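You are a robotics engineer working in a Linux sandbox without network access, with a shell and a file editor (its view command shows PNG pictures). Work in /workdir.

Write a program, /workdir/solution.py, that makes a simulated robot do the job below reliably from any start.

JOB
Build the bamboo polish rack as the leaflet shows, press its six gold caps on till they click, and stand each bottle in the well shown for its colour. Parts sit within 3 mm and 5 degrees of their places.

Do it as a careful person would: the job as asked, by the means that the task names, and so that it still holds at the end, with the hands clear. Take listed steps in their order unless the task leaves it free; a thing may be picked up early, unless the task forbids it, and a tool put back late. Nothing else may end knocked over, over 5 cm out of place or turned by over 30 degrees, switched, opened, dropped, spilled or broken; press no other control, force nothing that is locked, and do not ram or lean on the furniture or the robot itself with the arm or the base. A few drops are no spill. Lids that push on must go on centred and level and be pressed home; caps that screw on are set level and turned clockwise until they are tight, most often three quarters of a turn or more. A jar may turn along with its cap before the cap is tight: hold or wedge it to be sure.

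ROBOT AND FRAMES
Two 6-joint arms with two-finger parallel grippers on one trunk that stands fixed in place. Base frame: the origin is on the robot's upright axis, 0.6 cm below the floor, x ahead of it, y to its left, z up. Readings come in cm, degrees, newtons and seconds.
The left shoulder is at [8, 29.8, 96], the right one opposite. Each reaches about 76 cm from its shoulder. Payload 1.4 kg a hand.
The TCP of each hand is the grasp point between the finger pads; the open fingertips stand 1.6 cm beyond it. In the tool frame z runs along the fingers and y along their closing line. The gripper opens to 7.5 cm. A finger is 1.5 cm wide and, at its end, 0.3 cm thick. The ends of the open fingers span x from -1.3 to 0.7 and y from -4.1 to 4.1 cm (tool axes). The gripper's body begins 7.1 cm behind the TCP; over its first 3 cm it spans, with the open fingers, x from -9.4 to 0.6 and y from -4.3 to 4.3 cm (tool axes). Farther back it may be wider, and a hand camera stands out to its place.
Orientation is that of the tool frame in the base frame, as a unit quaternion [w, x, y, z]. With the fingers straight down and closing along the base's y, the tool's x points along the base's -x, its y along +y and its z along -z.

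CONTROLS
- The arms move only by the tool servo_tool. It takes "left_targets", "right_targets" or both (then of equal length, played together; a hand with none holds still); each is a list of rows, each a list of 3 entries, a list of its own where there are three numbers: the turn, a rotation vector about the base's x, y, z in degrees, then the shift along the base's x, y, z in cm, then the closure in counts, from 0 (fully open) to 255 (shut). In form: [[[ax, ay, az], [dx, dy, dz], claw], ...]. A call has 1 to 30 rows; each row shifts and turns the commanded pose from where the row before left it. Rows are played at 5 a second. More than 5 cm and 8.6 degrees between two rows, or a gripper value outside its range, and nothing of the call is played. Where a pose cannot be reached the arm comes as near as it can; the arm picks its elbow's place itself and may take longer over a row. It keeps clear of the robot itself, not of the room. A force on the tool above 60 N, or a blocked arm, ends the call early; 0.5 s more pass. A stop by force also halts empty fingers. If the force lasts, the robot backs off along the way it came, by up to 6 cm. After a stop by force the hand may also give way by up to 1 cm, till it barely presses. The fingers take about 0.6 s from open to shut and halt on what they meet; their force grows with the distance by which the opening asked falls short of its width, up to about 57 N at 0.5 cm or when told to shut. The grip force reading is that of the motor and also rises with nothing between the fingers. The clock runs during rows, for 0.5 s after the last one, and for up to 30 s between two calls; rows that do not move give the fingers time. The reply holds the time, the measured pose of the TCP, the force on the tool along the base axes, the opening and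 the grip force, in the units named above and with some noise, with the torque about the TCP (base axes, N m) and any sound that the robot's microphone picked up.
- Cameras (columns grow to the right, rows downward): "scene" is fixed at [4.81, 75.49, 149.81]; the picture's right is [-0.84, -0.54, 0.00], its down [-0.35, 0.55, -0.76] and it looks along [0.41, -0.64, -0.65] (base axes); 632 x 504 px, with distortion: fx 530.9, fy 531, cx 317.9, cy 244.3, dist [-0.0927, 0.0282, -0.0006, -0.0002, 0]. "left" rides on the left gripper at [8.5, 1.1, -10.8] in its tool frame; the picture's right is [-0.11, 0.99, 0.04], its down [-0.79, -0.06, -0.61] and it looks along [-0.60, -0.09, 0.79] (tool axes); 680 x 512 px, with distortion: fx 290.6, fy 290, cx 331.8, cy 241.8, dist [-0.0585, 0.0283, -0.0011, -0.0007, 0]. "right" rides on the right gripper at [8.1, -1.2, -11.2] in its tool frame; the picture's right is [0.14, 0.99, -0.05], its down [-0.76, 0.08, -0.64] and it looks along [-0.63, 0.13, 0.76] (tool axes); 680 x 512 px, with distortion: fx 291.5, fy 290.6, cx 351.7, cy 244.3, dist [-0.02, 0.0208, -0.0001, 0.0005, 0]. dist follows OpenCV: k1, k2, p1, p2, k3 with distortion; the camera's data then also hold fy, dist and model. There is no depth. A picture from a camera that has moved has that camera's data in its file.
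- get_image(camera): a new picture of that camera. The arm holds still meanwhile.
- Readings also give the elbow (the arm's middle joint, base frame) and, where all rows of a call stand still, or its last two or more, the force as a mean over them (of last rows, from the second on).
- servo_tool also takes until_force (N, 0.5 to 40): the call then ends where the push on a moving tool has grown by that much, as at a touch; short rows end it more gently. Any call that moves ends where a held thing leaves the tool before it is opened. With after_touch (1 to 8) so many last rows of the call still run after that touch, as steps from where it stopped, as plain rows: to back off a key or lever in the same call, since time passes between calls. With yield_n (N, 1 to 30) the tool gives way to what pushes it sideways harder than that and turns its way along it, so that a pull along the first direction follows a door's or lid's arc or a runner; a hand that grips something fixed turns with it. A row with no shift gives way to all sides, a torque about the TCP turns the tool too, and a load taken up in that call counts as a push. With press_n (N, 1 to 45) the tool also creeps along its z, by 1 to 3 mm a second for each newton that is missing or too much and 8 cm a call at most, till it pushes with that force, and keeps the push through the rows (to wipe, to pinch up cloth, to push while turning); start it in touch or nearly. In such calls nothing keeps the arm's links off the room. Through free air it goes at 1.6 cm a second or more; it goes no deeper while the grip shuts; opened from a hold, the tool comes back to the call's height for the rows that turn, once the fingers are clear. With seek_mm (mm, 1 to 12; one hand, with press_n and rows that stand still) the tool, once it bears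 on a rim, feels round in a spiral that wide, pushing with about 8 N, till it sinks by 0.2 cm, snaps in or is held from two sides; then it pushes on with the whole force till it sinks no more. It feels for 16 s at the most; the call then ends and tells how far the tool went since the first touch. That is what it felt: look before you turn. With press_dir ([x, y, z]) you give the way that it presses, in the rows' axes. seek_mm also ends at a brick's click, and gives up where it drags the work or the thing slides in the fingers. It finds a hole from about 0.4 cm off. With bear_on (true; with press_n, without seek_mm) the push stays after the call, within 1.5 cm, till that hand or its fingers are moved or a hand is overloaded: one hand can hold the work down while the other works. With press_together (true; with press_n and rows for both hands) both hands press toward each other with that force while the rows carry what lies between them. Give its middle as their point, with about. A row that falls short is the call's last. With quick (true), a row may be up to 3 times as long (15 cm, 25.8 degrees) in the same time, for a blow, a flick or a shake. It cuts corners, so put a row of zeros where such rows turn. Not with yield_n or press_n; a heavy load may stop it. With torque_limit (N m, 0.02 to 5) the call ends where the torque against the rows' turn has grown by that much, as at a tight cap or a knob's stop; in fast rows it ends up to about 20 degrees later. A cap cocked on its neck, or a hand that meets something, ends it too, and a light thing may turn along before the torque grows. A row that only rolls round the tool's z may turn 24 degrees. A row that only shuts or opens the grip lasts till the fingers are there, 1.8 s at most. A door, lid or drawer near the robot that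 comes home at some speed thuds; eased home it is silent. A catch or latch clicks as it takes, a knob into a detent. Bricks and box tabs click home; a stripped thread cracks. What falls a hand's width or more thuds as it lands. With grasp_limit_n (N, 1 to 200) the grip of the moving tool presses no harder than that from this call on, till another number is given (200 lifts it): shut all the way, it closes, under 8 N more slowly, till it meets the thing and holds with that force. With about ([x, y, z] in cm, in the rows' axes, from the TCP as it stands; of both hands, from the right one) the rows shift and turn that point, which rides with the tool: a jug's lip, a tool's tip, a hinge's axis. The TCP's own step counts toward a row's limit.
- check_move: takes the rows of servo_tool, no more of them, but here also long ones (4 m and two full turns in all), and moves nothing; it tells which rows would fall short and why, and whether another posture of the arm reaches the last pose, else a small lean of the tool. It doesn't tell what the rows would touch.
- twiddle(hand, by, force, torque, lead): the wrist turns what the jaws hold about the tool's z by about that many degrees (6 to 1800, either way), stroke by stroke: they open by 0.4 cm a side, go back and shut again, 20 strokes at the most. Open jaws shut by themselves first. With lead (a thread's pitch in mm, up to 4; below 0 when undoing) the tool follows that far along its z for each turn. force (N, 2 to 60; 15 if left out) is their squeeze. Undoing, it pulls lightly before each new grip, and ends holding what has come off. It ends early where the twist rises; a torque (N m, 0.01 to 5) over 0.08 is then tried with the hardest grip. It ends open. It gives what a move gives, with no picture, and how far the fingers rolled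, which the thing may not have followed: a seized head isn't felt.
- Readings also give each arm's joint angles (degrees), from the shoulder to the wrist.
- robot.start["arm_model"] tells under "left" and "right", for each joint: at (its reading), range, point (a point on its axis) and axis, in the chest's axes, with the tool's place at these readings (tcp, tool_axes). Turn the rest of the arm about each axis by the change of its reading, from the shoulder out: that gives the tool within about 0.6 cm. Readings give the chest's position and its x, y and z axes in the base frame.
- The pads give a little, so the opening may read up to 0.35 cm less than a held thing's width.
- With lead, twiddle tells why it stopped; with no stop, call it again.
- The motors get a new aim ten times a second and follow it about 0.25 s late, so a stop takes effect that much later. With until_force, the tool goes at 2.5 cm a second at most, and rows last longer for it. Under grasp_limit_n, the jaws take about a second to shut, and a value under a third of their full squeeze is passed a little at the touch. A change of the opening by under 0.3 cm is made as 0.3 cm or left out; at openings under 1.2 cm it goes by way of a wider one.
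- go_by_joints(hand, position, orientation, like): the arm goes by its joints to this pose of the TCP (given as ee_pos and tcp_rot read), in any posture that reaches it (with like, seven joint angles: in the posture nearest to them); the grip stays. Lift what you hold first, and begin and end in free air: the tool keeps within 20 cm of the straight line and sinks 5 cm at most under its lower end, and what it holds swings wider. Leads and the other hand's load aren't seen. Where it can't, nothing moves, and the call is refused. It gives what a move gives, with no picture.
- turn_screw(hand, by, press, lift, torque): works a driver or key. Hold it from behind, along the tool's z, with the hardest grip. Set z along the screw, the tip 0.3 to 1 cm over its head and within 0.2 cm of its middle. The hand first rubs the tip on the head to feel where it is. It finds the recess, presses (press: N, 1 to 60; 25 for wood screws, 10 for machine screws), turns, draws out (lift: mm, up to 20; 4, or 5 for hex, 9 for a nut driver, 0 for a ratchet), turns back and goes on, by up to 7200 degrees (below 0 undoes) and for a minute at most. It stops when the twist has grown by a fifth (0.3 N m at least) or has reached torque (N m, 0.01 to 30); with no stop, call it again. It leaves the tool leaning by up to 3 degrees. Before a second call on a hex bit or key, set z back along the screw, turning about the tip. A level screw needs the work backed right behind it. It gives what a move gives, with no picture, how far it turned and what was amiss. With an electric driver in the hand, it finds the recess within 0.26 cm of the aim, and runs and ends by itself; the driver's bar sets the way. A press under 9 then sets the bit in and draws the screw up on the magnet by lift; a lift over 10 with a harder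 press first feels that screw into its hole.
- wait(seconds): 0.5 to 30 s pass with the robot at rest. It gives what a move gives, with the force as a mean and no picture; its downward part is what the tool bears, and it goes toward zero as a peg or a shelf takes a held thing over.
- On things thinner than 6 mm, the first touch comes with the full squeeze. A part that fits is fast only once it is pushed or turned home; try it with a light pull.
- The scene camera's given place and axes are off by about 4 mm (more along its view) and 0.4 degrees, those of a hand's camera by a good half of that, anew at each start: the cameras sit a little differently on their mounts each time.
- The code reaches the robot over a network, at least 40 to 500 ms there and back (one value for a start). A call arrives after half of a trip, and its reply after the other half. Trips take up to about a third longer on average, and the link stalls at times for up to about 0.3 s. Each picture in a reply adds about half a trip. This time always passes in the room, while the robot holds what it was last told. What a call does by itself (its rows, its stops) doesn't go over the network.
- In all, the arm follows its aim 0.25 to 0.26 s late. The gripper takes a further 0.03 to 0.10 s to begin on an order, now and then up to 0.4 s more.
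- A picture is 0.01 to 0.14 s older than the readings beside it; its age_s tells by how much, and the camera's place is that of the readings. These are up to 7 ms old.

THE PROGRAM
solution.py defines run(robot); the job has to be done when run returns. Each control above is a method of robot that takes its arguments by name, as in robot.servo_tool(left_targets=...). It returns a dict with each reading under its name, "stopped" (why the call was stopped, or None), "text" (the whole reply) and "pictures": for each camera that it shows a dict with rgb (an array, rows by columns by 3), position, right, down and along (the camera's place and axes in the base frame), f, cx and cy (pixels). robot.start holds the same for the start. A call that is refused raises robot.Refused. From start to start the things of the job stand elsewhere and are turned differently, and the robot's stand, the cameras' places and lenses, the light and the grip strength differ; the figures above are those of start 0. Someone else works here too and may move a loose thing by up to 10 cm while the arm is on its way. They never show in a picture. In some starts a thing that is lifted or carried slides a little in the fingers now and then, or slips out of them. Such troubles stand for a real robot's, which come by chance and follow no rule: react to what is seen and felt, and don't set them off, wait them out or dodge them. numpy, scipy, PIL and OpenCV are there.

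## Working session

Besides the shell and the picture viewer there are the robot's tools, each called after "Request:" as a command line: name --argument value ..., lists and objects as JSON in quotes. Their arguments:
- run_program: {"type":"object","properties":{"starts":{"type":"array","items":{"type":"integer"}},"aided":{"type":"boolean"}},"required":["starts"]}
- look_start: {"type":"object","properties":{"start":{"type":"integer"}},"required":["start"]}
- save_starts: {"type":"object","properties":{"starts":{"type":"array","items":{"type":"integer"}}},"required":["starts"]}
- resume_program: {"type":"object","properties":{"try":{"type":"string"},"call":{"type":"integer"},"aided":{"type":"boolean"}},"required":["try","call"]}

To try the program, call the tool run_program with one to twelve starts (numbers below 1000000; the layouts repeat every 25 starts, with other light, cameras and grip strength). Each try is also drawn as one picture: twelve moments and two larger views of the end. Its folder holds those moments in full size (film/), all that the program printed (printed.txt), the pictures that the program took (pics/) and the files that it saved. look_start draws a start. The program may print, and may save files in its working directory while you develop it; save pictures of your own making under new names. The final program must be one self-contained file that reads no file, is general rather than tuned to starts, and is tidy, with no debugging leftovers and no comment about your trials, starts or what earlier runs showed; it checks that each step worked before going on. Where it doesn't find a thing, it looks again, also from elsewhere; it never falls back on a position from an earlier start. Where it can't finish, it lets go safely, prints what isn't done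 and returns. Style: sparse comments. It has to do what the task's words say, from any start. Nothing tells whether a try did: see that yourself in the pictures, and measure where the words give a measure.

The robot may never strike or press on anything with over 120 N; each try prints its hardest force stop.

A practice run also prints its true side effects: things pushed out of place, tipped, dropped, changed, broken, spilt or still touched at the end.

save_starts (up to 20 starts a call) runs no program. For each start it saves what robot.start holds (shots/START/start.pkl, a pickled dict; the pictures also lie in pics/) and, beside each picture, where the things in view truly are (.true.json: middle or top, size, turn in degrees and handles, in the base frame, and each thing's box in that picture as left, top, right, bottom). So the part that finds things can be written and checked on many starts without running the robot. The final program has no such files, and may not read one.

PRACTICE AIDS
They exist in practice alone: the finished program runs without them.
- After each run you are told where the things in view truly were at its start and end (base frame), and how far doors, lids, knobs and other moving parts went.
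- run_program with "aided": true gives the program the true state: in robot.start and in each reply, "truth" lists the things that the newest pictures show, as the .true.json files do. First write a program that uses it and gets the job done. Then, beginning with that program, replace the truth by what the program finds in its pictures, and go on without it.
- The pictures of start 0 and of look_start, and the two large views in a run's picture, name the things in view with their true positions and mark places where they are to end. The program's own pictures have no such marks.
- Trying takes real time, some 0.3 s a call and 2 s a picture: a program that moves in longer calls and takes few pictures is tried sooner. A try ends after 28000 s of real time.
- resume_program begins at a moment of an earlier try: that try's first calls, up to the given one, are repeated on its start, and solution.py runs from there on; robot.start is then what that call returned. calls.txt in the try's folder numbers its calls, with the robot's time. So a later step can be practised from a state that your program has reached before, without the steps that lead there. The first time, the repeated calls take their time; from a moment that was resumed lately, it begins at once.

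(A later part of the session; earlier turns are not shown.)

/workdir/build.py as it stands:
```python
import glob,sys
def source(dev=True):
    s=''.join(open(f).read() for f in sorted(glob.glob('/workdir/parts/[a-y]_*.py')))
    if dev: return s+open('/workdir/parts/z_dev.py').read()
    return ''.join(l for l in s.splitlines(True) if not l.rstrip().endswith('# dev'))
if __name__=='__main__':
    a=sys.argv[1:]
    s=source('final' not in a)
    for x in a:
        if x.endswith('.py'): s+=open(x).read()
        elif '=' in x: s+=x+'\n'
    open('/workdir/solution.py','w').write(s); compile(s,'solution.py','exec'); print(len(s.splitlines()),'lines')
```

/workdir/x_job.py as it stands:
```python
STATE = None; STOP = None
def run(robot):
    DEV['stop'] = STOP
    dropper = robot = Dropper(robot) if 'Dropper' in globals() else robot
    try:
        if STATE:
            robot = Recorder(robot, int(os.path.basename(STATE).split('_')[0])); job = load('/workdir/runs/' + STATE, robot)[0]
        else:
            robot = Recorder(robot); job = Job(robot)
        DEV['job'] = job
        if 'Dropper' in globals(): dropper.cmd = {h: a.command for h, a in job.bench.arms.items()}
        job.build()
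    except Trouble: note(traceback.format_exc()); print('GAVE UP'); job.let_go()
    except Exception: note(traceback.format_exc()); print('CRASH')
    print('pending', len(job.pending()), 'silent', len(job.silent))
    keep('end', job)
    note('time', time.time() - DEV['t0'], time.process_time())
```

```bash
cd /workdir && cat > x_deaf.py <<'E'
class Dropper:
    def __init__(s, robot): s.robot, s.start, s.Refused, s.deaf = robot, robot.start, robot.Refused, 1
    def __getattr__(s, name):
        def call(**kw):
            r = getattr(s.robot, name)(**kw)
            if s.deaf and 'snap' in r['text']: s.deaf = 0; r = dict(r, text=r['text'].replace('snap', 'hidden'))
            return r
        return call
E
python3 build.py x_deaf.py x_job.py STOP=12 'STATE="054_start121/state/'$(ls runs/054_start121/state | grep step | sed -n 13p)'"'; ls runs/054_start121/state | grep step | tr '\n' ' '; grep "CARRY cap\|  press" runs/054_start121/out.txt; tail -3 solution.py
```

```text
2591 lines
000_step.pkl 066_step.pkl 081_step.pkl 096_step.pkl 118_step.pkl 139_step.pkl 160_step.pkl 179_step.pkl 198_step.pkl 215_step.pkl 234_step.pkl 264_step.pkl 283_step.pkl 298_step.pkl 315_step.pkl 326_step.pkl 336_step.pkl 353_step.pkl 369_step.pkl 381_step.pkl 394_step.pkl 410_step.pkl 428_step.pkl 446_step.pkl 465_step.pkl 481_step.pkl 497_step.pkl 517_step.pkl 534_step.pkl 553_step.pkl 555_step.pkl [198] CARRY cap 15 [2, -1] right tilt 34 [0.   0.   1.13] 0.06 0.44 True
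[215] CARRY cap 17 [2, 1] right tilt 12 [0.   0.   1.01] 0.05 0.23 True
[234] CARRY cap 19 [1, -1] right tilt 24 [0.   0.   1.09] 0.03 0.86 True
[264] CARRY cap 18 [1, 1] right tilt 24 [0.   0.   1.09] 0.02 0.37 True
[283] CARRY cap 20 [0, -1] right tilt 24 [0.   0.   1.09] 0.05 1.05 True
[298] CARRY cap 16 [0, 1] right tilt 24 [0.   0.   1.09] 0.02 0.67 True
[324]   press right 0 20 [-0.5, 0.0, 20.4] 5.59 True
[334]   press right 0 26 [-0.6, 0.3, 27.3] 7.88 True
[351]   press right 0 43 [-1.2, 0.9, 42.1] 13.34 True
[367]   press left 0 35 [0.4, -0.4, 33.5] 8.59 True
[379]   press left 0 26 [-0.9, 0.1, 27.1] 7.92 True
[392]   press left 0 26 [-1.5, -0.1, 26.5] 8.02 True
    note('time', time.time() - DEV['t0'], time.process_time())
STOP=12
STATE="054_start121/state/283_step.pkl"
```

Request:
resume_program --try "054_start121" --call 283

```text
start 121: the program ran to its end; ended at 1051 s after 386 calls; force stops 0; side effects: the hand isn't clear of white gel; picture: runs/056_start121/film.png
truly, at the start (base frame, cm): rack base middle [46.4, -0.6, 75.7], turned -108.0 degrees; stepped side middle [54.4, 21.7, 80.2], turned -167.0 degrees; stepped side middle [59.4, 22.8, 80.2], turned -167.0 degrees; bamboo shelf middle [28.6, -29.1, 75.5], turned -83.0 degrees; gel polish bottle middle [49.3, 32.5, 78.3], turned -75.0 degrees; gel polish bottle middle [33.0, 34.4, 78.3], turned -95.0 degrees; gel polish bottle middle [54.5, 34.4, 78.3], turned -59.0 degrees; bamboo shelf middle [36.8, -26.4, 75.5], turned -91.0 degrees; gel polish bottle middle [29.2, 17.4, 78.3], turned -66.0 degrees; gel polish bottle middle [32.8, 22.8, 78.3], turned -3.0 degrees; gel polish bottle middle [37.4, 32.6, 78.3], turned -37.0 degrees; bamboo shelf middle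 [46.2, -26.2, 75.5], turned -103.0 degrees; gel polish bottle middle [38.2, 16.9, 78.3], turned 29.0 degrees; gel polish bottle middle [33.3, 46.0, 78.3], turned -101.0 degrees; gel polish bottle middle [33.2, 8.6, 78.3], turned 154.0 degrees; locking cap middle [48.2, -44.3, 75.6], turned -75.0 degrees
truly, at the end (base frame, cm): rack base middle [41.4, 1.3, 75.7], turned -94.0 degrees; stepped side middle [40.8, -7.9, 80.4], turned -94.0 degrees; stepped side middle [42.1, 10.5, 80.4], turned -94.0 degrees; bamboo shelf middle [36.6, 1.7, 78.9], turned 86.0 degrees; gel polish bottle middle [49.3, 32.5, 78.3], turned -75.0 degrees; gel polish bottle middle [33.0, 34.4, 78.3], turned -95.0 degrees; gel polish bottle middle [54.5, 34.4, 78.3], turned -59.0 degrees; bamboo shelf middle [41.5, 1.3, 81.4], turned -94.0 degrees; gel polish bottle middle [29.2, 17.4, 78.3], turned -66.0 degrees; gel polish bottle middle [32.8, 22.8, 78.3], turned -3.0 degrees; gel polish bottle middle [37.4, 32.6, 78.3], turned -37.0 degrees; bamboo shelf middle [46.3, 1.0, 84.0], turned -94.0 degrees; gel polish bottle middle [38.2, 16.9, 78.3], turned 29.0 degrees; gel polish bottle middle [33.3, 46.0, 78.3], turned -101.0 degrees; gel polish bottle middle [46.0, -4.0, 87.2], turned 152.0 degrees; locking cap middle [47.0, 10.2, 85.4], turned -6.0 degrees
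Trying again: a cap didn't click.
Trying again: a cap didn't click.
Trying again: a cap didn't click.
pending 10 silent 1
```

```bash
cd /workdir && grep -v "trim\|resnap\|slid\|retrack" runs/056_start121/out.txt | cut -c1-150 | head -70
```

```text
[293] TEXT ['heard: hidden']
[298]   press left 0 46 [-2.5, 1.5, 46.6] 14.93 False
[314]   press left 0.17 46 [-1.0, -0.1, 46.8] 15.16 False
[330]   press left -0.17 46 [0.9, -0.5, 48.7] 15.28 False
[332] TROUBLE a cap didn't click
[339] refound tumbled? 1.05 [(array([46.91, 10.16,  9.74]), 1, np.float64(1.23))]
[339] refound cap 15 [46.94 10.23 10.63] [46.91 10.16  9.74] 0.93 []
[345] refound posture [0.71 0.  ] 0.59 120 []
[352] refound tumbled? 1.05 [(array([46.97, 10.18,  9.71]), 3, np.float64(1.17))]
[352] refound cap 15 [46.93 10.18 10.57] [46.97 10.18  9.71] 2.82 []
[359] refound posture [0.76 0.  ] 0.64 120 []
[359]   on peg? [ 0.28 -0.23 93.97  0.03  0.02  0.26]
[374]   press left 0 46 [4.8, -1.8, 48.7] 14.81 False
[391]   press left 0.17 46 [-1.1, -0.8, 46.9] 15.49 False
[406]   press left -0.17 46 [0.9, -0.2, 47.5] 14.88 False
[408] TROUBLE a cap didn't click
[415] refound tumbled? 1.05 [(array([46.94, 10.17,  9.71]), 3, np.float64(1.22))]
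[415] refound cap 15 [46.95 10.23 10.42] [46.94 10.17  9.71] 2.69 []
[422] refound posture [0.74 0.  ] 0.66 300 []
[422]   on peg? [ 0.34 -0.14 94.01  0.    0.03  0.25]
[435]   press left 0 46 [0.0, 0.2, 47.6] 15.1 False
[452]   press left 0.17 46 [-1.6, -0.5, 47.1] 15.72 False
[468]   press left -0.17 46 [0.8, -0.1, 48.1] 15.21 False
[470] TROUBLE a cap didn't click
[477] refound tumbled? 1.05 [(array([46.91, 10.16,  9.72]), 3, np.float64(1.32))]
[477] refound cap 15 [46.96 10.23 10.4 ] [46.91 10.16  9.72] 3.33 []
[483] refound posture [0.72 0.  ] 0.62 180 []
[491] refound tumbled? 1.05 [(array([46.88, 10.16,  9.7 ]), 2, np.float64(1.33))]
[491] refound cap 15 [46.97 10.14 10.52] [46.88 10.16  9.7 ] 2.42 []
[498] refound posture [0.55 0.  ] 0.56 315 []
[535] refound tumbled? 1.05 [(array([46.88, 10.14,  9.7 ]), 4, np.float64(1.33))]
[535] refound cap 15 [46.94 10.16 10.56] [46.88 10.14  9.7 ] 3.53 []
[542] refound posture [0.78 0.  ] 0.65 300 []
[542]   on peg? [ 0.29 -0.17 94.04  0.01  0.05  0.24]
[555] TEXT ['heard: snap']
[555]   press right 0 31 [0.1, 0.4, 29.4] 9.52 True
[568] TEXT ['heard: snap']
[568]   press left 0 26 [-2.3, 1.2, 25.9] 7.46 True
[582] TEXT ['heard: snap']
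[582]   press right 0 26 [-2.1, -1.1, 26.3] 7.77 True
[584]   on peg? [ 0.15  0.02 91.77 55.22 25.22 -4.61]
[584] CARRY cap 20 [0, -1] right tilt 24 [0.   0.   1.09] 0.05 1.02 True
[586]   before grip 1.0 0.02
[591]   grip 1.47 1.57 53.3
[593]   fit cap20:1.00
[595]   fit cap20:0.94
[597]   fit cap20:1.00
[601]   at [-0.05  0.15 -0.24] [-0.04  0.21  0.16] F [-0.5, -1.2, 0.0] asked (0, 0, 0) (0, 0.1, 0.1) (0, 0, -1) [0. 0. 0.]
[604]   seated [-0.    0.19 -0.29 -0.04  0.18  0.14] 0.69
[616] TEXT ['heard: snap']
[616]   press left 0 35 [2.5, -1.7, 35.2] 9.23 True
[618]   on peg? [ 0.13  0.19 93.15 18.19 26.95 -4.68]
[618] CARRY cap 16 [0, 1] right tilt 24 [0.   0.   1.09] 0.02 0.7 True
[621]   before grip 1.0 0.02
[623]   grip 1.47 1.57 52.9
[625]   fit cap16:0.94
[627]   fit cap16:0.82
[629]   fit cap16:0.78
[632]   at [0.23 0.05 0.44] [0.06 0.2  0.13] F [-1.4, -2.1, 1.6] asked (0, 0, 0) (0, 0.1, 0.1) (0, 0, -1) [0. 0. 0.]
[635]   seated [ 0.23 -0.03  0.39 -0.02  0.13  0.15] 0.69
[646] TEXT ['heard: snap']
[647]   press right 0 20 [0.9, 0.6, 21.6] 5.58 True
[649] CARRY bottle 14 [2, 2] left tilt 24 [0.   0.   5.09] 0.17 0.5 True
[652]   before grip 0.91 0.02
[657]   grip 1.5 1.52 53.3
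[659]   fit bottle14:0.69
[661]   fit bottle14:0.94
[663]   fit bottle14:0.88
[666]   at [-0.5  -0.04  0.46] [-0.13 -0.22  0.13] F [-4.6, 4.4, 0.5] asked (0, 0, 0) (0, 0, 0) (0, 0, -1) (0, 0, 0)
[669]   seated [-0.79  0.34  0.36 -0.01 -0.16  0.2 ] 1.0
```

```bash
cd /workdir; python3 build.py final && python3 lint.py; python3 build.py x_job.py; rm -rf v/parts_bak8; cp -r parts v/parts_bak8; df -h . | tail -1
```

```text
2447 lines
attrs never read []
2447
2581 lines
/dev/vda        252G   16G   66G  20% /
```

Request:
run_program --starts '[125,126,129,130,131,133,134,136,137,149]'

```text
start 125: the program ran to its end; ended at 1112 s after 635 calls; force stops 0; side effects: none; picture: runs/057_start125/film.png
truly, at the start (base frame, cm): rack base middle [52.5, 11.2, 76.0], turned -95.0 degrees; stepped side middle [55.8, 33.6, 80.4], turned 172.0 degrees; stepped side middle [60.8, 32.9, 80.4], turned 172.0 degrees; bamboo shelf middle [39.2, -20.6, 75.7], turned -85.0 degrees; gel polish bottle middle [30.8, 42.7, 78.5], turned -165.0 degrees; gel polish bottle middle [50.8, 44.0, 78.5], turned -157.0 degrees; gel polish bottle middle [38.9, 40.6, 78.5], turned 64.0 degrees; bamboo shelf middle [48.3, -20.8, 75.7], turned -79.0 degrees; gel polish bottle middle [44.3, 26.9, 78.5], turned 14.0 degrees; gel polish bottle middle [38.1, 16.7, 78.5], turned -96.0 degrees; gel polish bottle middle [30.0, 16.4, 78.5], turned -70.0 degrees; bamboo shelf middle [57.1, -18.7, 75.7], turned -88.0 degrees; gel polish bottle middle [33.3, 33.1, 78.5], turned 95.0 degrees; gel polish bottle middle [31.8, 26.7, 78.5], turned -74.0 degrees; gel polish bottle middle [33.7, 13.2, 78.5], turned -72.0 degrees; locking cap middle [63.9, -13.0, 75.9], turned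 -94.0 degrees
truly, at the end (base frame, cm): rack base middle [41.4, 5.7, 76.0], turned -103.0 degrees; stepped side middle [39.3, -3.1, 80.6], turned -103.0 degrees; stepped side middle [43.4, 14.5, 80.6], turned -103.0 degrees; bamboo shelf middle [36.6, 6.8, 79.1], turned -103.0 degrees; gel polish bottle middle [37.7, 11.5, 82.3], turned 147.0 degrees; gel polish bottle middle [36.6, 6.8, 82.3], turned 173.0 degrees; gel polish bottle middle [35.5, 2.1, 82.3], turned -43.0 degrees; bamboo shelf middle [41.3, 5.7, 81.6], turned -103.0 degrees; gel polish bottle middle [42.4, 10.4, 84.8], turned -2.0 degrees; gel polish bottle middle [41.3, 5.7, 84.8], turned -94.0 degrees; gel polish bottle middle [40.2, 1.0, 84.8], turned -57.0 degrees; bamboo shelf middle [45.9, 4.6, 84.1], turned -103.0 degrees; gel polish bottle middle [47.1, 9.3, 87.3], turned 63.0 degrees; gel polish bottle middle [45.9, 4.6, 87.3], turned -113.0 degrees; gel polish bottle middle [44.9, -0.1, 87.3], turned -87.0 degrees; locking cap middle [43.4, 14.5, 82.9], turned -76.0 degrees
Trying again: a pose is out of the left arm's reach.
Trying again: a part isn't where it was.
pending 0 silent 0

start 126: the program ran to its end; ended at 1566 s after 873 calls; force stops 0; side effects: none; picture: runs/057_start126/film.png
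truly, at the start (base frame, cm): rack base middle [45.7, 0.7, 74.6], turned -83.0 degrees; stepped side middle [49.4, 28.3, 79.1], turned -164.0 degrees; stepped side middle [54.2, 29.6, 79.1], turned -164.0 degrees; bamboo shelf middle [32.1, -25.7, 74.4], turned -81.0 degrees; gel polish bottle middle [30.4, 34.5, 77.2], turned 55.0 degrees; gel polish bottle middle [30.4, 14.8, 77.2], turned 177.0 degrees; gel polish bottle middle [23.0, 19.4, 77.2], turned -110.0 degrees; bamboo shelf middle [41.5, -24.8, 74.4], turned -80.0 degrees; gel polish bottle middle [35.1, 30.7, 77.2], turned -147.0 degrees; gel polish bottle middle [37.9, 23.0, 77.2], turned 145.0 degrees; gel polish bottle middle [25.7, 40.5, 77.2], turned 89.0 degrees; bamboo shelf middle [48.4, -23.7, 74.4], turned -79.0 degrees; gel polish bottle middle [25.0, 24.2, 77.2], turned 152.0 degrees; gel polish bottle middle [32.6, 24.2, 77.2], turned 56.0 degrees; gel polish bottle middle [22.5, 10.4, 77.2], turned -122.0 degrees; locking cap middle [59.9, -35.9, 74.6], turned -13.0 degrees
truly, at the end (base frame, cm): rack base middle [41.6, 0.9, 74.6], turned -90.0 degrees; stepped side middle [41.6, -8.2, 79.3], turned -90.0 degrees; stepped side middle [41.5, 9.9, 79.3], turned -90.0 degrees; bamboo shelf middle [36.7, 0.9, 77.8], turned 90.0 degrees; gel polish bottle middle [36.6, 5.6, 80.9], turned -40.0 degrees; gel polish bottle middle [36.7, 0.8, 80.9], turned 133.0 degrees; gel polish bottle middle [36.7, -4.0, 80.9], turned 165.0 degrees; bamboo shelf middle [41.5, 0.9, 80.3], turned 90.0 degrees; gel polish bottle middle [41.5, 5.6, 83.4], turned 139.0 degrees; gel polish bottle middle [41.5, 0.8, 83.4], turned 71.0 degrees; gel polish bottle middle [41.5, -3.9, 83.4], turned -47.0 degrees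; bamboo shelf middle [46.3, 0.9, 82.8], turned 90.0 degrees; gel polish bottle middle [46.3, 5.8, 86.0], turned -149.0 degrees; gel polish bottle middle [46.3, 0.9, 86.0], turned 54.0 degrees; gel polish bottle middle [46.4, -3.9, 86.0], turned -90.0 degrees; locking cap middle [36.7, 9.9, 79.1], turned 17.0 degrees
Trying again: a part isn't where it was.
Trying again: a part isn't where it was.
Trying again: a bottle wasn't found again.
Trying again: a bottle wasn't found again.
Trying again: a bottle wasn't found again.
Trying again: a bottle wasn't found again.
pending 0 silent 0

start 129: the program ran to its end; ended at 899 s after 571 calls; force stops 0; side effects: none; picture: runs/057_start129/film.png
truly, at the start (base frame, cm): rack base middle [50.5, -3.1, 76.2], turned -78.0 degrees; stepped side middle [53.5, 24.1, 80.6], turned 160.0 degrees; stepped side middle [58.1, 22.4, 80.6], turned 160.0 degrees; bamboo shelf middle [35.3, -37.6, 75.9], turned -74.0 degrees; gel polish bottle middle [31.8, 27.0, 78.7], turned -92.0 degrees; gel polish bottle middle [36.6, 23.4, 78.7], turned 134.0 degrees; gel polish bottle middle [37.5, 8.6, 78.7], turned -114.0 degrees; bamboo shelf middle [43.4, -32.6, 75.9], turned -83.0 degrees; gel polish bottle middle [29.0, 11.5, 78.7], turned -86.0 degrees; gel polish bottle middle [38.2, 14.6, 78.7], turned 40.0 degrees; gel polish bottle middle [46.4, 39.4, 78.7], turned 125.0 degrees; bamboo shelf middle [51.0, -31.7, 75.9], turned -88.0 degrees; gel polish bottle middle [36.6, 31.0, 78.7], turned 84.0 degrees; gel polish bottle middle [30.3, -2.0, 78.7], turned 71.0 degrees; gel polish bottle middle [37.2, 38.6, 78.7], turned 161.0 degrees; locking cap middle [61.6, -37.7, 76.1], turned -120.0 degrees
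truly, at the end (base frame, cm): rack base middle [38.8, -6.6, 76.2], turned -79.0 degrees; stepped side middle [40.5, -15.3, 80.7], turned -79.0 degrees; stepped side middle [37.0, 2.2, 80.7], turned -79.0 degrees; bamboo shelf middle [34.0, -7.4, 79.3], turned 101.0 degrees; gel polish bottle middle [33.1, -2.8, 82.4], turned -154.0 degrees; gel polish bottle middle [34.0, -7.5, 82.4], turned 68.0 degrees; gel polish bottle middle [34.9, -12.1, 82.4], turned -150.0 degrees; bamboo shelf middle [38.7, -6.5, 81.7], turned 101.0 degrees; gel polish bottle middle [37.7, -1.9, 84.8], turned -107.0 degrees; gel polish bottle middle [38.7, -6.5, 84.8], turned 33.0 degrees; gel polish bottle middle [39.6, -11.2, 84.8], turned 32.0 degrees; bamboo shelf middle [43.3, -5.6, 84.2], turned 101.0 degrees; gel polish bottle middle [42.4, -1.1, 87.3], turned 36.0 degrees; gel polish bottle middle [43.3, -5.7, 87.3], turned 80.0 degrees; gel polish bottle middle [44.3, -10.3, 87.3], turned 60.0 degrees; locking cap middle [45.1, -14.4, 85.5], turned -80.0 degrees
pending 0 silent 0

start 130: the program ran to its end; ended at 1506 s after 847 calls; force stops 0; side effects: none; picture: runs/057_start130/film.png
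truly, at the start (base frame, cm): rack base middle [53.5, 11.1, 74.9], turned -70.0 degrees; stepped side middle [57.6, 37.4, 79.3], turned -152.0 degrees; stepped side middle [62.0, 39.6, 79.3], turned -153.0 degrees; bamboo shelf middle [40.4, -24.6, 74.7], turned -90.0 degrees; gel polish bottle middle [36.5, 17.7, 77.4], turned -104.0 degrees; gel polish bottle middle [37.0, 26.2, 77.4], turned -176.0 degrees; gel polish bottle middle [34.2, 46.8, 77.4], turned 2.0 degrees; bamboo shelf middle [51.9, -21.0, 74.7], turned -79.0 degrees; gel polish bottle middle [49.7, 52.0, 77.4], turned -6.0 degrees; gel polish bottle middle [42.0, 39.8, 77.4], turned -124.0 degrees; gel polish bottle middle [35.4, -1.0, 77.4], turned 62.0 degrees; bamboo shelf middle [59.7, -18.7, 74.7], turned -77.0 degrees; gel polish bottle middle [33.4, 21.2, 77.4], turned 41.0 degrees; gel polish bottle middle [38.9, 32.3, 77.4], turned 87.0 degrees; gel polish bottle middle [33.8, 34.0, 77.4], turned 75.0 degrees; locking cap middle [65.1, -30.8, 74.9], turned 131.0 degrees
truly, at the end (base frame, cm): rack base middle [40.9, 17.3, 74.9], turned -85.0 degrees; stepped side middle [41.6, 8.5, 79.4], turned -85.0 degrees; stepped side middle [40.2, 26.1, 79.4], turned -85.0 degrees; bamboo shelf middle [36.2, 17.0, 78.0], turned -86.0 degrees; gel polish bottle middle [35.8, 21.7, 81.1], turned -83.0 degrees; gel polish bottle middle [36.2, 17.0, 81.1], turned -171.0 degrees; gel polish bottle middle [36.5, 12.3, 81.1], turned -96.0 degrees; bamboo shelf middle [40.8, 17.3, 80.4], turned 95.0 degrees; gel polish bottle middle [40.5, 22.0, 83.5], turned -35.0 degrees; gel polish bottle middle [40.8, 17.3, 83.5], turned -124.0 degrees; gel polish bottle middle [41.3, 12.6, 83.5], turned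 103.0 degrees; bamboo shelf middle [45.5, 17.7, 82.8], turned 95.0 degrees; gel polish bottle middle [45.2, 22.3, 85.9], turned 46.0 degrees; gel polish bottle middle [45.5, 17.6, 85.9], turned 57.0 degrees; gel polish bottle middle [45.9, 12.9, 85.9], turned 45.0 degrees; locking cap middle [46.3, 8.9, 84.2], turned -164.0 degrees
Trying again: a part isn't where it was.
Trying again: the cap wouldn't go in.
pending 0 silent 0

start 131: the program ran to its end; ended at 915 s after 559 calls; force stops 0; side effects: none; picture: runs/057_start131/film.png
truly, at the start (base frame, cm): rack base middle [50.6, 2.0, 75.7], turned -93.0 degrees; stepped side middle [57.3, 27.4, 80.1], turned 179.0 degrees; stepped side middle [62.3, 27.4, 80.1], turned 179.0 degrees; bamboo shelf middle [31.2, -24.6, 75.5], turned -96.0 degrees; gel polish bottle middle [31.2, -5.4, 78.2], turned -44.0 degrees; gel polish bottle middle [39.7, 20.3, 78.2], turned 168.0 degrees; gel polish bottle middle [36.4, 24.3, 78.2], turned -163.0 degrees; bamboo shelf middle [39.5, -28.7, 75.5], turned -99.0 degrees; gel polish bottle middle [34.3, 29.3, 78.2], turned -169.0 degrees; gel polish bottle middle [32.8, 17.2, 78.2], turned 104.0 degrees; gel polish bottle middle [46.0, 27.4, 78.2], turned 86.0 degrees; bamboo shelf middle [47.5, -28.4, 75.5], turned -90.0 degrees; gel polish bottle middle [44.3, 35.8, 78.2], turned 100.0 degrees; gel polish bottle middle [39.9, 29.2, 78.2], turned 142.0 degrees; gel polish bottle middle [52.4, 47.1, 78.2], turned 102.0 degrees; locking cap middle [63.0, -25.6, 75.7], turned 77.0 degrees
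truly, at the end (base frame, cm): rack base middle [40.9, 2.1, 75.7], turned -94.0 degrees; stepped side middle [40.3, -6.9, 80.3], turned -94.0 degrees; stepped side middle [41.4, 11.0, 80.3], turned -94.0 degrees; bamboo shelf middle [36.1, 2.4, 78.8], turned -94.0 degrees; gel polish bottle middle [36.4, 7.2, 82.0], turned -30.0 degrees; gel polish bottle middle [36.0, 2.4, 82.0], turned 101.0 degrees; gel polish bottle middle [35.8, -2.3, 82.0], turned 118.0 degrees; bamboo shelf middle [40.8, 2.1, 81.3], turned -94.0 degrees; gel polish bottle middle [41.1, 6.8, 84.4], turned -173.0 degrees; gel polish bottle middle [40.8, 2.1, 84.4], turned 41.0 degrees; gel polish bottle middle [40.5, -2.7, 84.4], turned 11.0 degrees; bamboo shelf middle [45.5, 1.8, 83.8], turned 86.0 degrees; gel polish bottle middle [45.9, 6.5, 86.9], turned 51.0 degrees; gel polish bottle middle [45.5, 1.7, 86.9], turned 96.0 degrees; gel polish bottle middle [45.2, -3.0, 86.9], turned 21.0 degrees; locking cap middle [45.0, -7.2, 85.1], turned 116.0 degrees
Trying again: a part isn't where it was.
pending 0 silent 0

start 133: the program ran to its end; ended at 1137 s after 612 calls; force stops 0; side effects: none; picture: runs/057_start133/film.png
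truly, at the start (base frame, cm): rack base middle [44.3, 8.3, 75.5], turned -97.0 degrees; stepped side middle [48.1, 35.8, 79.9], turned -168.0 degrees; stepped side middle [53.0, 36.9, 79.9], turned -168.0 degrees; bamboo shelf middle [31.1, -15.8, 75.2], turned -78.0 degrees; gel polish bottle middle [31.6, 35.3, 78.0], turned -7.0 degrees; gel polish bottle middle [25.8, 34.9, 78.0], turned -13.0 degrees; gel polish bottle middle [40.4, 43.6, 78.0], turned -134.0 degrees; bamboo shelf middle [39.3, -22.1, 75.2], turned -83.0 degrees; gel polish bottle middle [36.3, 46.4, 78.0], turned -84.0 degrees; gel polish bottle middle [36.1, 32.9, 78.0], turned -30.0 degrees; gel polish bottle middle [24.5, 44.1, 78.0], turned 120.0 degrees; bamboo shelf middle [48.4, -17.5, 75.2], turned -75.0 degrees; gel polish bottle middle [39.7, 51.4, 78.0], turned 164.0 degrees; gel polish bottle middle [22.8, 51.0, 78.0], turned 141.0 degrees; gel polish bottle middle [32.9, 24.3, 78.0], turned 102.0 degrees; locking cap middle [57.6, -25.8, 75.4], turned 168.0 degrees
truly, at the end (base frame, cm): rack base middle [39.0, 14.7, 75.5], turned -90.0 degrees; stepped side middle [38.9, 5.7, 80.1], turned -90.0 degrees; stepped side middle [38.9, 23.6, 80.1], turned -90.0 degrees; bamboo shelf middle [34.1, 14.7, 78.6], turned -90.0 degrees; gel polish bottle middle [34.2, 19.5, 81.7], turned -24.0 degrees; gel polish bottle middle [34.1, 14.7, 81.7], turned -113.0 degrees; gel polish bottle middle [34.1, 9.9, 81.7], turned 128.0 degrees; bamboo shelf middle [38.9, 14.7, 81.0], turned -90.0 degrees; gel polish bottle middle [38.9, 19.4, 84.2], turned -115.0 degrees; gel polish bottle middle [38.9, 14.6, 84.2], turned -32.0 degrees; gel polish bottle middle [38.9, 9.9, 84.2], turned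 104.0 degrees; bamboo shelf middle [43.7, 14.6, 83.5], turned -90.0 degrees; gel polish bottle middle [43.7, 19.3, 86.7], turned 121.0 degrees; gel polish bottle middle [43.7, 14.6, 86.7], turned 123.0 degrees; gel polish bottle middle [43.7, 9.8, 86.7], turned 70.0 degrees; locking cap middle [43.7, 5.7, 84.9], turned -133.0 degrees
Trying again: a part isn't where it was.
pending 0 silent 0

start 134: the program ran to its end; ended at 1043 s after 576 calls; force stops 0; side effects: none; picture: runs/057_start134/film.png
truly, at the start (base frame, cm): rack base middle [43.7, -11.4, 74.5], turned -96.0 degrees; stepped side middle [49.4, 13.9, 79.1], turned 171.0 degrees; stepped side middle [54.5, 13.1, 79.1], turned 171.0 degrees; bamboo shelf middle [27.7, -35.4, 74.3], turned -90.0 degrees; gel polish bottle middle [29.0, 30.6, 77.1], turned 66.0 degrees; gel polish bottle middle [41.6, 21.4, 77.1], turned 93.0 degrees; gel polish bottle middle [28.7, 25.5, 77.1], turned 36.0 degrees; bamboo shelf middle [35.4, -37.7, 74.3], turned -95.0 degrees; gel polish bottle middle [31.7, 16.9, 77.1], turned -120.0 degrees; gel polish bottle middle [26.4, 15.6, 77.1], turned 180.0 degrees; gel polish bottle middle [30.4, 12.0, 77.1], turned -93.0 degrees; bamboo shelf middle [43.6, -38.2, 74.3], turned -105.0 degrees; gel polish bottle middle [46.2, 32.8, 77.1], turned 41.0 degrees; gel polish bottle middle [34.1, 26.6, 77.1], turned -110.0 degrees; gel polish bottle middle [27.9, 4.5, 77.1], turned 108.0 degrees; locking cap middle [57.0, -34.2, 74.4], turned 33.0 degrees
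truly, at the end (base frame, cm): rack base middle [39.3, -11.5, 74.5], turned -82.0 degrees; stepped side middle [40.6, -20.8, 79.3], turned -82.0 degrees; stepped side middle [37.9, -2.3, 79.3], turned -82.0 degrees; bamboo shelf middle [34.2, -12.2, 77.7], turned 98.0 degrees; gel polish bottle middle [33.5, -7.4, 81.0], turned -24.0 degrees; gel polish bottle middle [34.3, -12.3, 81.0], turned 38.0 degrees; gel polish bottle middle [35.0, -17.2, 81.0], turned 49.0 degrees; bamboo shelf middle [39.1, -11.5, 80.3], turned 98.0 degrees; gel polish bottle middle [38.5, -6.6, 83.6], turned -171.0 degrees; gel polish bottle middle [39.2, -11.5, 83.6], turned 113.0 degrees; gel polish bottle middle [39.9, -16.4, 83.6], turned -145.0 degrees; bamboo shelf middle [44.1, -10.8, 82.9], turned 98.0 degrees; gel polish bottle middle [43.4, -6.0, 86.2], turned -37.0 degrees; gel polish bottle middle [44.1, -10.9, 86.2], turned 148.0 degrees; gel polish bottle middle [44.8, -15.7, 86.2], turned 84.0 degrees; locking cap middle [32.9, -3.0, 79.1], turned 99.0 degrees
Trying again: a part isn't where it was.
pending 0 silent 0

start 136: the program ran to its end; ended at 888 s after 554 calls; force stops 0; side effects: none; picture: runs/057_start136/film.png
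truly, at the start (base frame, cm): rack base middle [43.0, -4.8, 74.5], turned -97.0 degrees; stepped side middle [50.6, 19.2, 78.8], turned 179.0 degrees; stepped side middle [55.4, 19.1, 78.8], turned 179.0 degrees; bamboo shelf middle [27.3, -36.1, 74.3], turned -85.0 degrees; gel polish bottle middle [23.4, 26.7, 77.0], turned 106.0 degrees; gel polish bottle middle [35.9, 39.2, 77.0], turned -171.0 degrees; gel polish bottle middle [27.6, 11.2, 77.0], turned -83.0 degrees; bamboo shelf middle [36.2, -34.6, 74.3], turned -93.0 degrees; gel polish bottle middle [25.3, 6.9, 77.0], turned -54.0 degrees; gel polish bottle middle [22.6, 35.4, 77.0], turned -55.0 degrees; gel polish bottle middle [35.5, 21.4, 77.0], turned 177.0 degrees; bamboo shelf middle [47.5, -31.6, 74.3], turned -81.0 degrees; gel polish bottle middle [48.1, 30.5, 77.0], turned -135.0 degrees; gel polish bottle middle [30.9, 31.7, 77.0], turned -177.0 degrees; gel polish bottle middle [32.0, 11.1, 77.0], turned -114.0 degrees; locking cap middle [58.5, -50.4, 74.5], turned 158.0 degrees
truly, at the end (base frame, cm): rack base middle [39.6, -3.0, 74.5], turned -89.0 degrees; stepped side middle [39.8, -11.7, 79.0], turned -89.0 degrees; stepped side middle [39.4, 5.8, 79.0], turned -89.0 degrees; bamboo shelf middle [34.9, -3.0, 77.6], turned 91.0 degrees; gel polish bottle middle [34.8, 1.6, 80.6], turned 76.0 degrees; gel polish bottle middle [34.9, -3.1, 80.6], turned 99.0 degrees; gel polish bottle middle [35.0, -7.7, 80.6], turned -88.0 degrees; bamboo shelf middle [39.5, -3.0, 80.0], turned 91.0 degrees; gel polish bottle middle [39.5, 1.6, 83.0], turned -23.0 degrees; gel polish bottle middle [39.6, -3.0, 83.0], turned -143.0 degrees; gel polish bottle middle [39.7, -7.7, 83.0], turned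 114.0 degrees; bamboo shelf middle [44.2, -2.9, 82.4], turned 91.0 degrees; gel polish bottle middle [44.1, 1.7, 85.5], turned 168.0 degrees; gel polish bottle middle [44.2, -3.0, 85.5], turned 46.0 degrees; gel polish bottle middle [44.2, -7.5, 85.5], turned -125.0 degrees; locking cap middle [34.8, 5.7, 78.9], turned -142.0 degrees
Trying again: a part isn't where it was.
pending 0 silent 0

start 137: the program ran to its end; ended at 908 s after 520 calls; force stops 0; side effects: none; picture: runs/057_start137/film.png
truly, at the start (base frame, cm): rack base middle [41.8, 1.4, 74.9], turned -81.0 degrees; stepped side middle [48.5, 25.8, 79.4], turned -176.0 degrees; stepped side middle [53.5, 26.1, 79.4], turned -176.0 degrees; bamboo shelf middle [28.7, -27.3, 74.7], turned -78.0 degrees; gel polish bottle middle [34.7, 22.7, 77.5], turned -149.0 degrees; gel polish bottle middle [26.8, 34.7, 77.5], turned -56.0 degrees; gel polish bottle middle [31.2, 29.0, 77.5], turned 161.0 degrees; bamboo shelf middle [38.0, -27.6, 74.7], turned -86.0 degrees; gel polish bottle middle [22.9, 19.2, 77.5], turned -17.0 degrees; gel polish bottle middle [22.2, 11.8, 77.5], turned 173.0 degrees; gel polish bottle middle [42.5, 43.1, 77.5], turned 169.0 degrees; bamboo shelf middle [45.9, -22.8, 74.7], turned -95.0 degrees; gel polish bottle middle [29.4, 13.7, 77.5], turned -130.0 degrees; gel polish bottle middle [26.4, 22.1, 77.5], turned -167.0 degrees; gel polish bottle middle [23.4, 28.4, 77.5], turned 95.0 degrees; locking cap middle [51.9, -13.3, 74.8], turned 107.0 degrees
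truly, at the end (base frame, cm): rack base middle [39.6, 0.2, 74.9], turned -81.0 degrees; stepped side middle [40.9, -8.7, 79.6], turned -81.0 degrees; stepped side middle [38.1, 9.2, 79.6], turned -81.0 degrees; bamboo shelf middle [34.7, -0.6, 78.1], turned 99.0 degrees; gel polish bottle middle [34.0, 4.2, 81.2], turned 160.0 degrees; gel polish bottle middle [34.7, -0.6, 81.2], turned -137.0 degrees; gel polish bottle middle [35.5, -5.4, 81.2], turned 97.0 degrees; bamboo shelf middle [39.5, 0.2, 80.6], turned 99.0 degrees; gel polish bottle middle [38.7, 4.9, 83.8], turned -83.0 degrees; gel polish bottle middle [39.5, 0.2, 83.8], turned 75.0 degrees; gel polish bottle middle [40.2, -4.6, 83.8], turned 86.0 degrees; bamboo shelf middle [44.2, 1.0, 83.1], turned -81.0 degrees; gel polish bottle middle [43.5, 5.7, 86.3], turned -139.0 degrees; gel polish bottle middle [44.3, 0.9, 86.3], turned -143.0 degrees; gel polish bottle middle [45.0, -3.8, 86.3], turned 155.0 degrees; locking cap middle [45.7, -8.0, 84.4], turned 131.0 degrees
pending 0 silent 0

start 149: the program ran to its end; ended at 938 s after 616 calls; force stops 0; side effects: none; picture: runs/057_start149/film.png
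truly, at the start (base frame, cm): rack base middle [49.2, -7.6, 75.9], turned -89.0 degrees; stepped side middle [53.8, 16.8, 80.4], turned -179.0 degrees; stepped side middle [58.9, 16.9, 80.4], turned -179.0 degrees; bamboo shelf middle [30.9, -33.5, 75.6], turned -84.0 degrees; gel polish bottle middle [41.0, 14.3, 78.5], turned -83.0 degrees; gel polish bottle middle [38.1, 38.3, 78.5], turned -63.0 degrees; gel polish bottle middle [31.6, 14.9, 78.5], turned -142.0 degrees; bamboo shelf middle [37.8, -32.6, 75.6], turned -84.0 degrees; gel polish bottle middle [50.6, 32.5, 78.5], turned -106.0 degrees; gel polish bottle middle [38.2, 22.7, 78.5], turned 152.0 degrees; gel polish bottle middle [32.8, 4.9, 78.5], turned 132.0 degrees; bamboo shelf middle [48.4, -32.3, 75.6], turned -88.0 degrees; gel polish bottle middle [37.0, 9.7, 78.5], turned -10.0 degrees; gel polish bottle middle [32.4, 31.3, 78.5], turned -34.0 degrees; gel polish bottle middle [31.3, 19.3, 78.5], turned -125.0 degrees; locking cap middle [68.3, -42.2, 75.8], turned -106.0 degrees
truly, at the end (base frame, cm): rack base middle [41.5, -4.7, 75.9], turned -83.0 degrees; stepped side middle [42.5, -13.8, 80.6], turned -83.0 degrees; stepped side middle [40.4, 4.4, 80.6], turned -83.0 degrees; bamboo shelf middle [36.5, -5.3, 79.0], turned 97.0 degrees; gel polish bottle middle [36.0, -0.5, 82.3], turned -138.0 degrees; gel polish bottle middle [36.6, -5.3, 82.3], turned -144.0 degrees; gel polish bottle middle [37.1, -10.2, 82.3], turned -167.0 degrees; bamboo shelf middle [41.4, -4.7, 81.6], turned 97.0 degrees; gel polish bottle middle [40.9, 0.1, 84.8], turned 171.0 degrees; gel polish bottle middle [41.4, -4.7, 84.8], turned 112.0 degrees; gel polish bottle middle [41.9, -9.6, 84.8],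 turned 107.0 degrees; bamboo shelf middle [46.2, -4.2, 84.1], turned 97.0 degrees; gel polish bottle middle [45.7, 0.6, 87.3], turned -37.0 degrees; gel polish bottle middle [46.2, -4.2, 87.3], turned -103.0 degrees; gel polish bottle middle [46.8, -9.0, 87.3], turned -108.0 degrees; locking cap middle [37.7, -14.3, 80.4], turned -80.0 degrees
Trying again: a part isn't where it was.
pending 0 silent 0
```

```bash
cd /workdir; grep -c "heard: snap" runs/057*/out.txt | tr '\n' ' '; echo; grep "TROUBLE\|refound\|GONE\|MISFIT\|RAKE\|ASIDE" runs/057_start126/out.txt | sed 's/np.float64//g;s/array//g' | cut -c1-190 | head -50; python3 cc.py $(ls runs | grep ^057)
```

```text
runs/057_start125/out.txt:6 runs/057_start126/out.txt:6 runs/057_start129/out.txt:6 runs/057_start130/out.txt:6 runs/057_start131/out.txt:6 runs/057_start133/out.txt:6 runs/057_start134/out.txt:6 runs/057_start136/out.txt:6 runs/057_start137/out.txt:6 runs/057_start149/out.txt:6 
[369] TROUBLE a part isn't where it was
[377] GONE bottle 13 0.27
[377] refound tumbled? 0.9 [(([26.29, 15.3 ,  3.04]), 82, (0.8))]
[377] refound scores []
[384] refound tumbled? 0.93 [(([22.87, 19.34, -0.02]), 1, (0.93)), (([22.81, 19.34, -0.02]), 0, (0.94))]
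[384] refound scores [(0.9332847690159656)]
[384] refound bottle 13 [22.83 19.34  3.35] [22.82 19.36 -0.02] 0.24 []
[384] GONE bottle 13 0.24
[422] refound tumbled? 0.93 [(([22.84, 19.31, -0.  ]), 0, (0.93)), (([46.21, 35.73,  1.41]), 102, (0.97))]
[422] refound scores [(0.9251883718562266)]
[422] refound bottle 14 [22.39 10.34  3.37] [46.26 35.99  1.28] 92.21 []
[425] refound tumbled? 1.03 [(([22.72, 19.39, -0.11]), 2, (1.31)), (([28.35, 15.91,  2.97]), 108, (1.34))]
[425] refound bottle 8 [30.22 14.75  3.37] [28.35 15.91  2.97] 107.87 []
[432] GONE bottle 8 0.19
[432] refound scores [(1.3299926483307387), (0.9565588272463035), (0.8991322296642653)]
[432] refound bottle 8 [31.06 14.24  1.87] [30.18 14.7  -0.02] 1.0 []
[432] refound bottle 13 [22.8  19.32  3.33] [22.77 19.3  -0.06] 0.86 []
[435] GONE bottle 14 0.19
[435] TROUBLE a part isn't where it was
[442] refound tumbled? 0.9 [(([46.63, 36.07,  0.71]), 90, (0.88))]
[442] refound scores []
[447] refound tumbled? 0.9 [(([56.64, 21.94, -0.72]), 72, (0.86))]
[447] refound scores []
[485] refound tumbled? 0.9 [(([46.58, 36.05,  0.75]), 91, (0.87))]
[485] refound scores []
[485] TROUBLE a bottle wasn't found again
[496] refound tumbled? 0.9 [(([54.31, 22.24,  3.25]), 126, (0.8))]
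[496] refound scores []
[504] refound tumbled? 0.9 [(([54.24, 22.2 ,  3.3 ]), 122, (0.8))]
[504] refound scores []
[542] refound tumbled? 0.9 [(([54.21, 22.39,  3.4 ]), 124, (0.8))]
[542] refound scores []
[542] TROUBLE a bottle wasn't found again
[553] refound tumbled? 0.9 [(([53.99, 22.21,  3.66]), 125, (0.75))]
[553] refound scores []
[561] refound tumbled? 0.9 [(([54.  , 22.21,  3.65]), 125, (0.73))]
[561] refound scores []
[599] refound tumbled? 0.9 [(([53.96, 22.25,  3.73]), 127, (0.74))]
[599] refound scores []
[599] TROUBLE a bottle wasn't found again
[610] refound tumbled? 0.9 [(([56.07, 21.64,  0.85]), 91, (0.81))]
[610] refound scores []
[619] refound tumbled? 0.9 [(([56.1 , 21.65,  0.84]), 91, (0.81))]
[619] refound scores []
[657] refound tumbled? 0.9 [(([56.  , 21.73,  1.22]), 93, (0.8))]
[657] refound scores []
[657] TROUBLE a bottle wasn't found again
[668] refound tumbled? 0.9 [(([46.6 , 36.01,  0.83]), 96, (0.82))]
[668] refound scores []
[676] refound tumbled? 0.9 [(([56.09, 21.5 ,  0.8 ]), 90, (0.82))]
```

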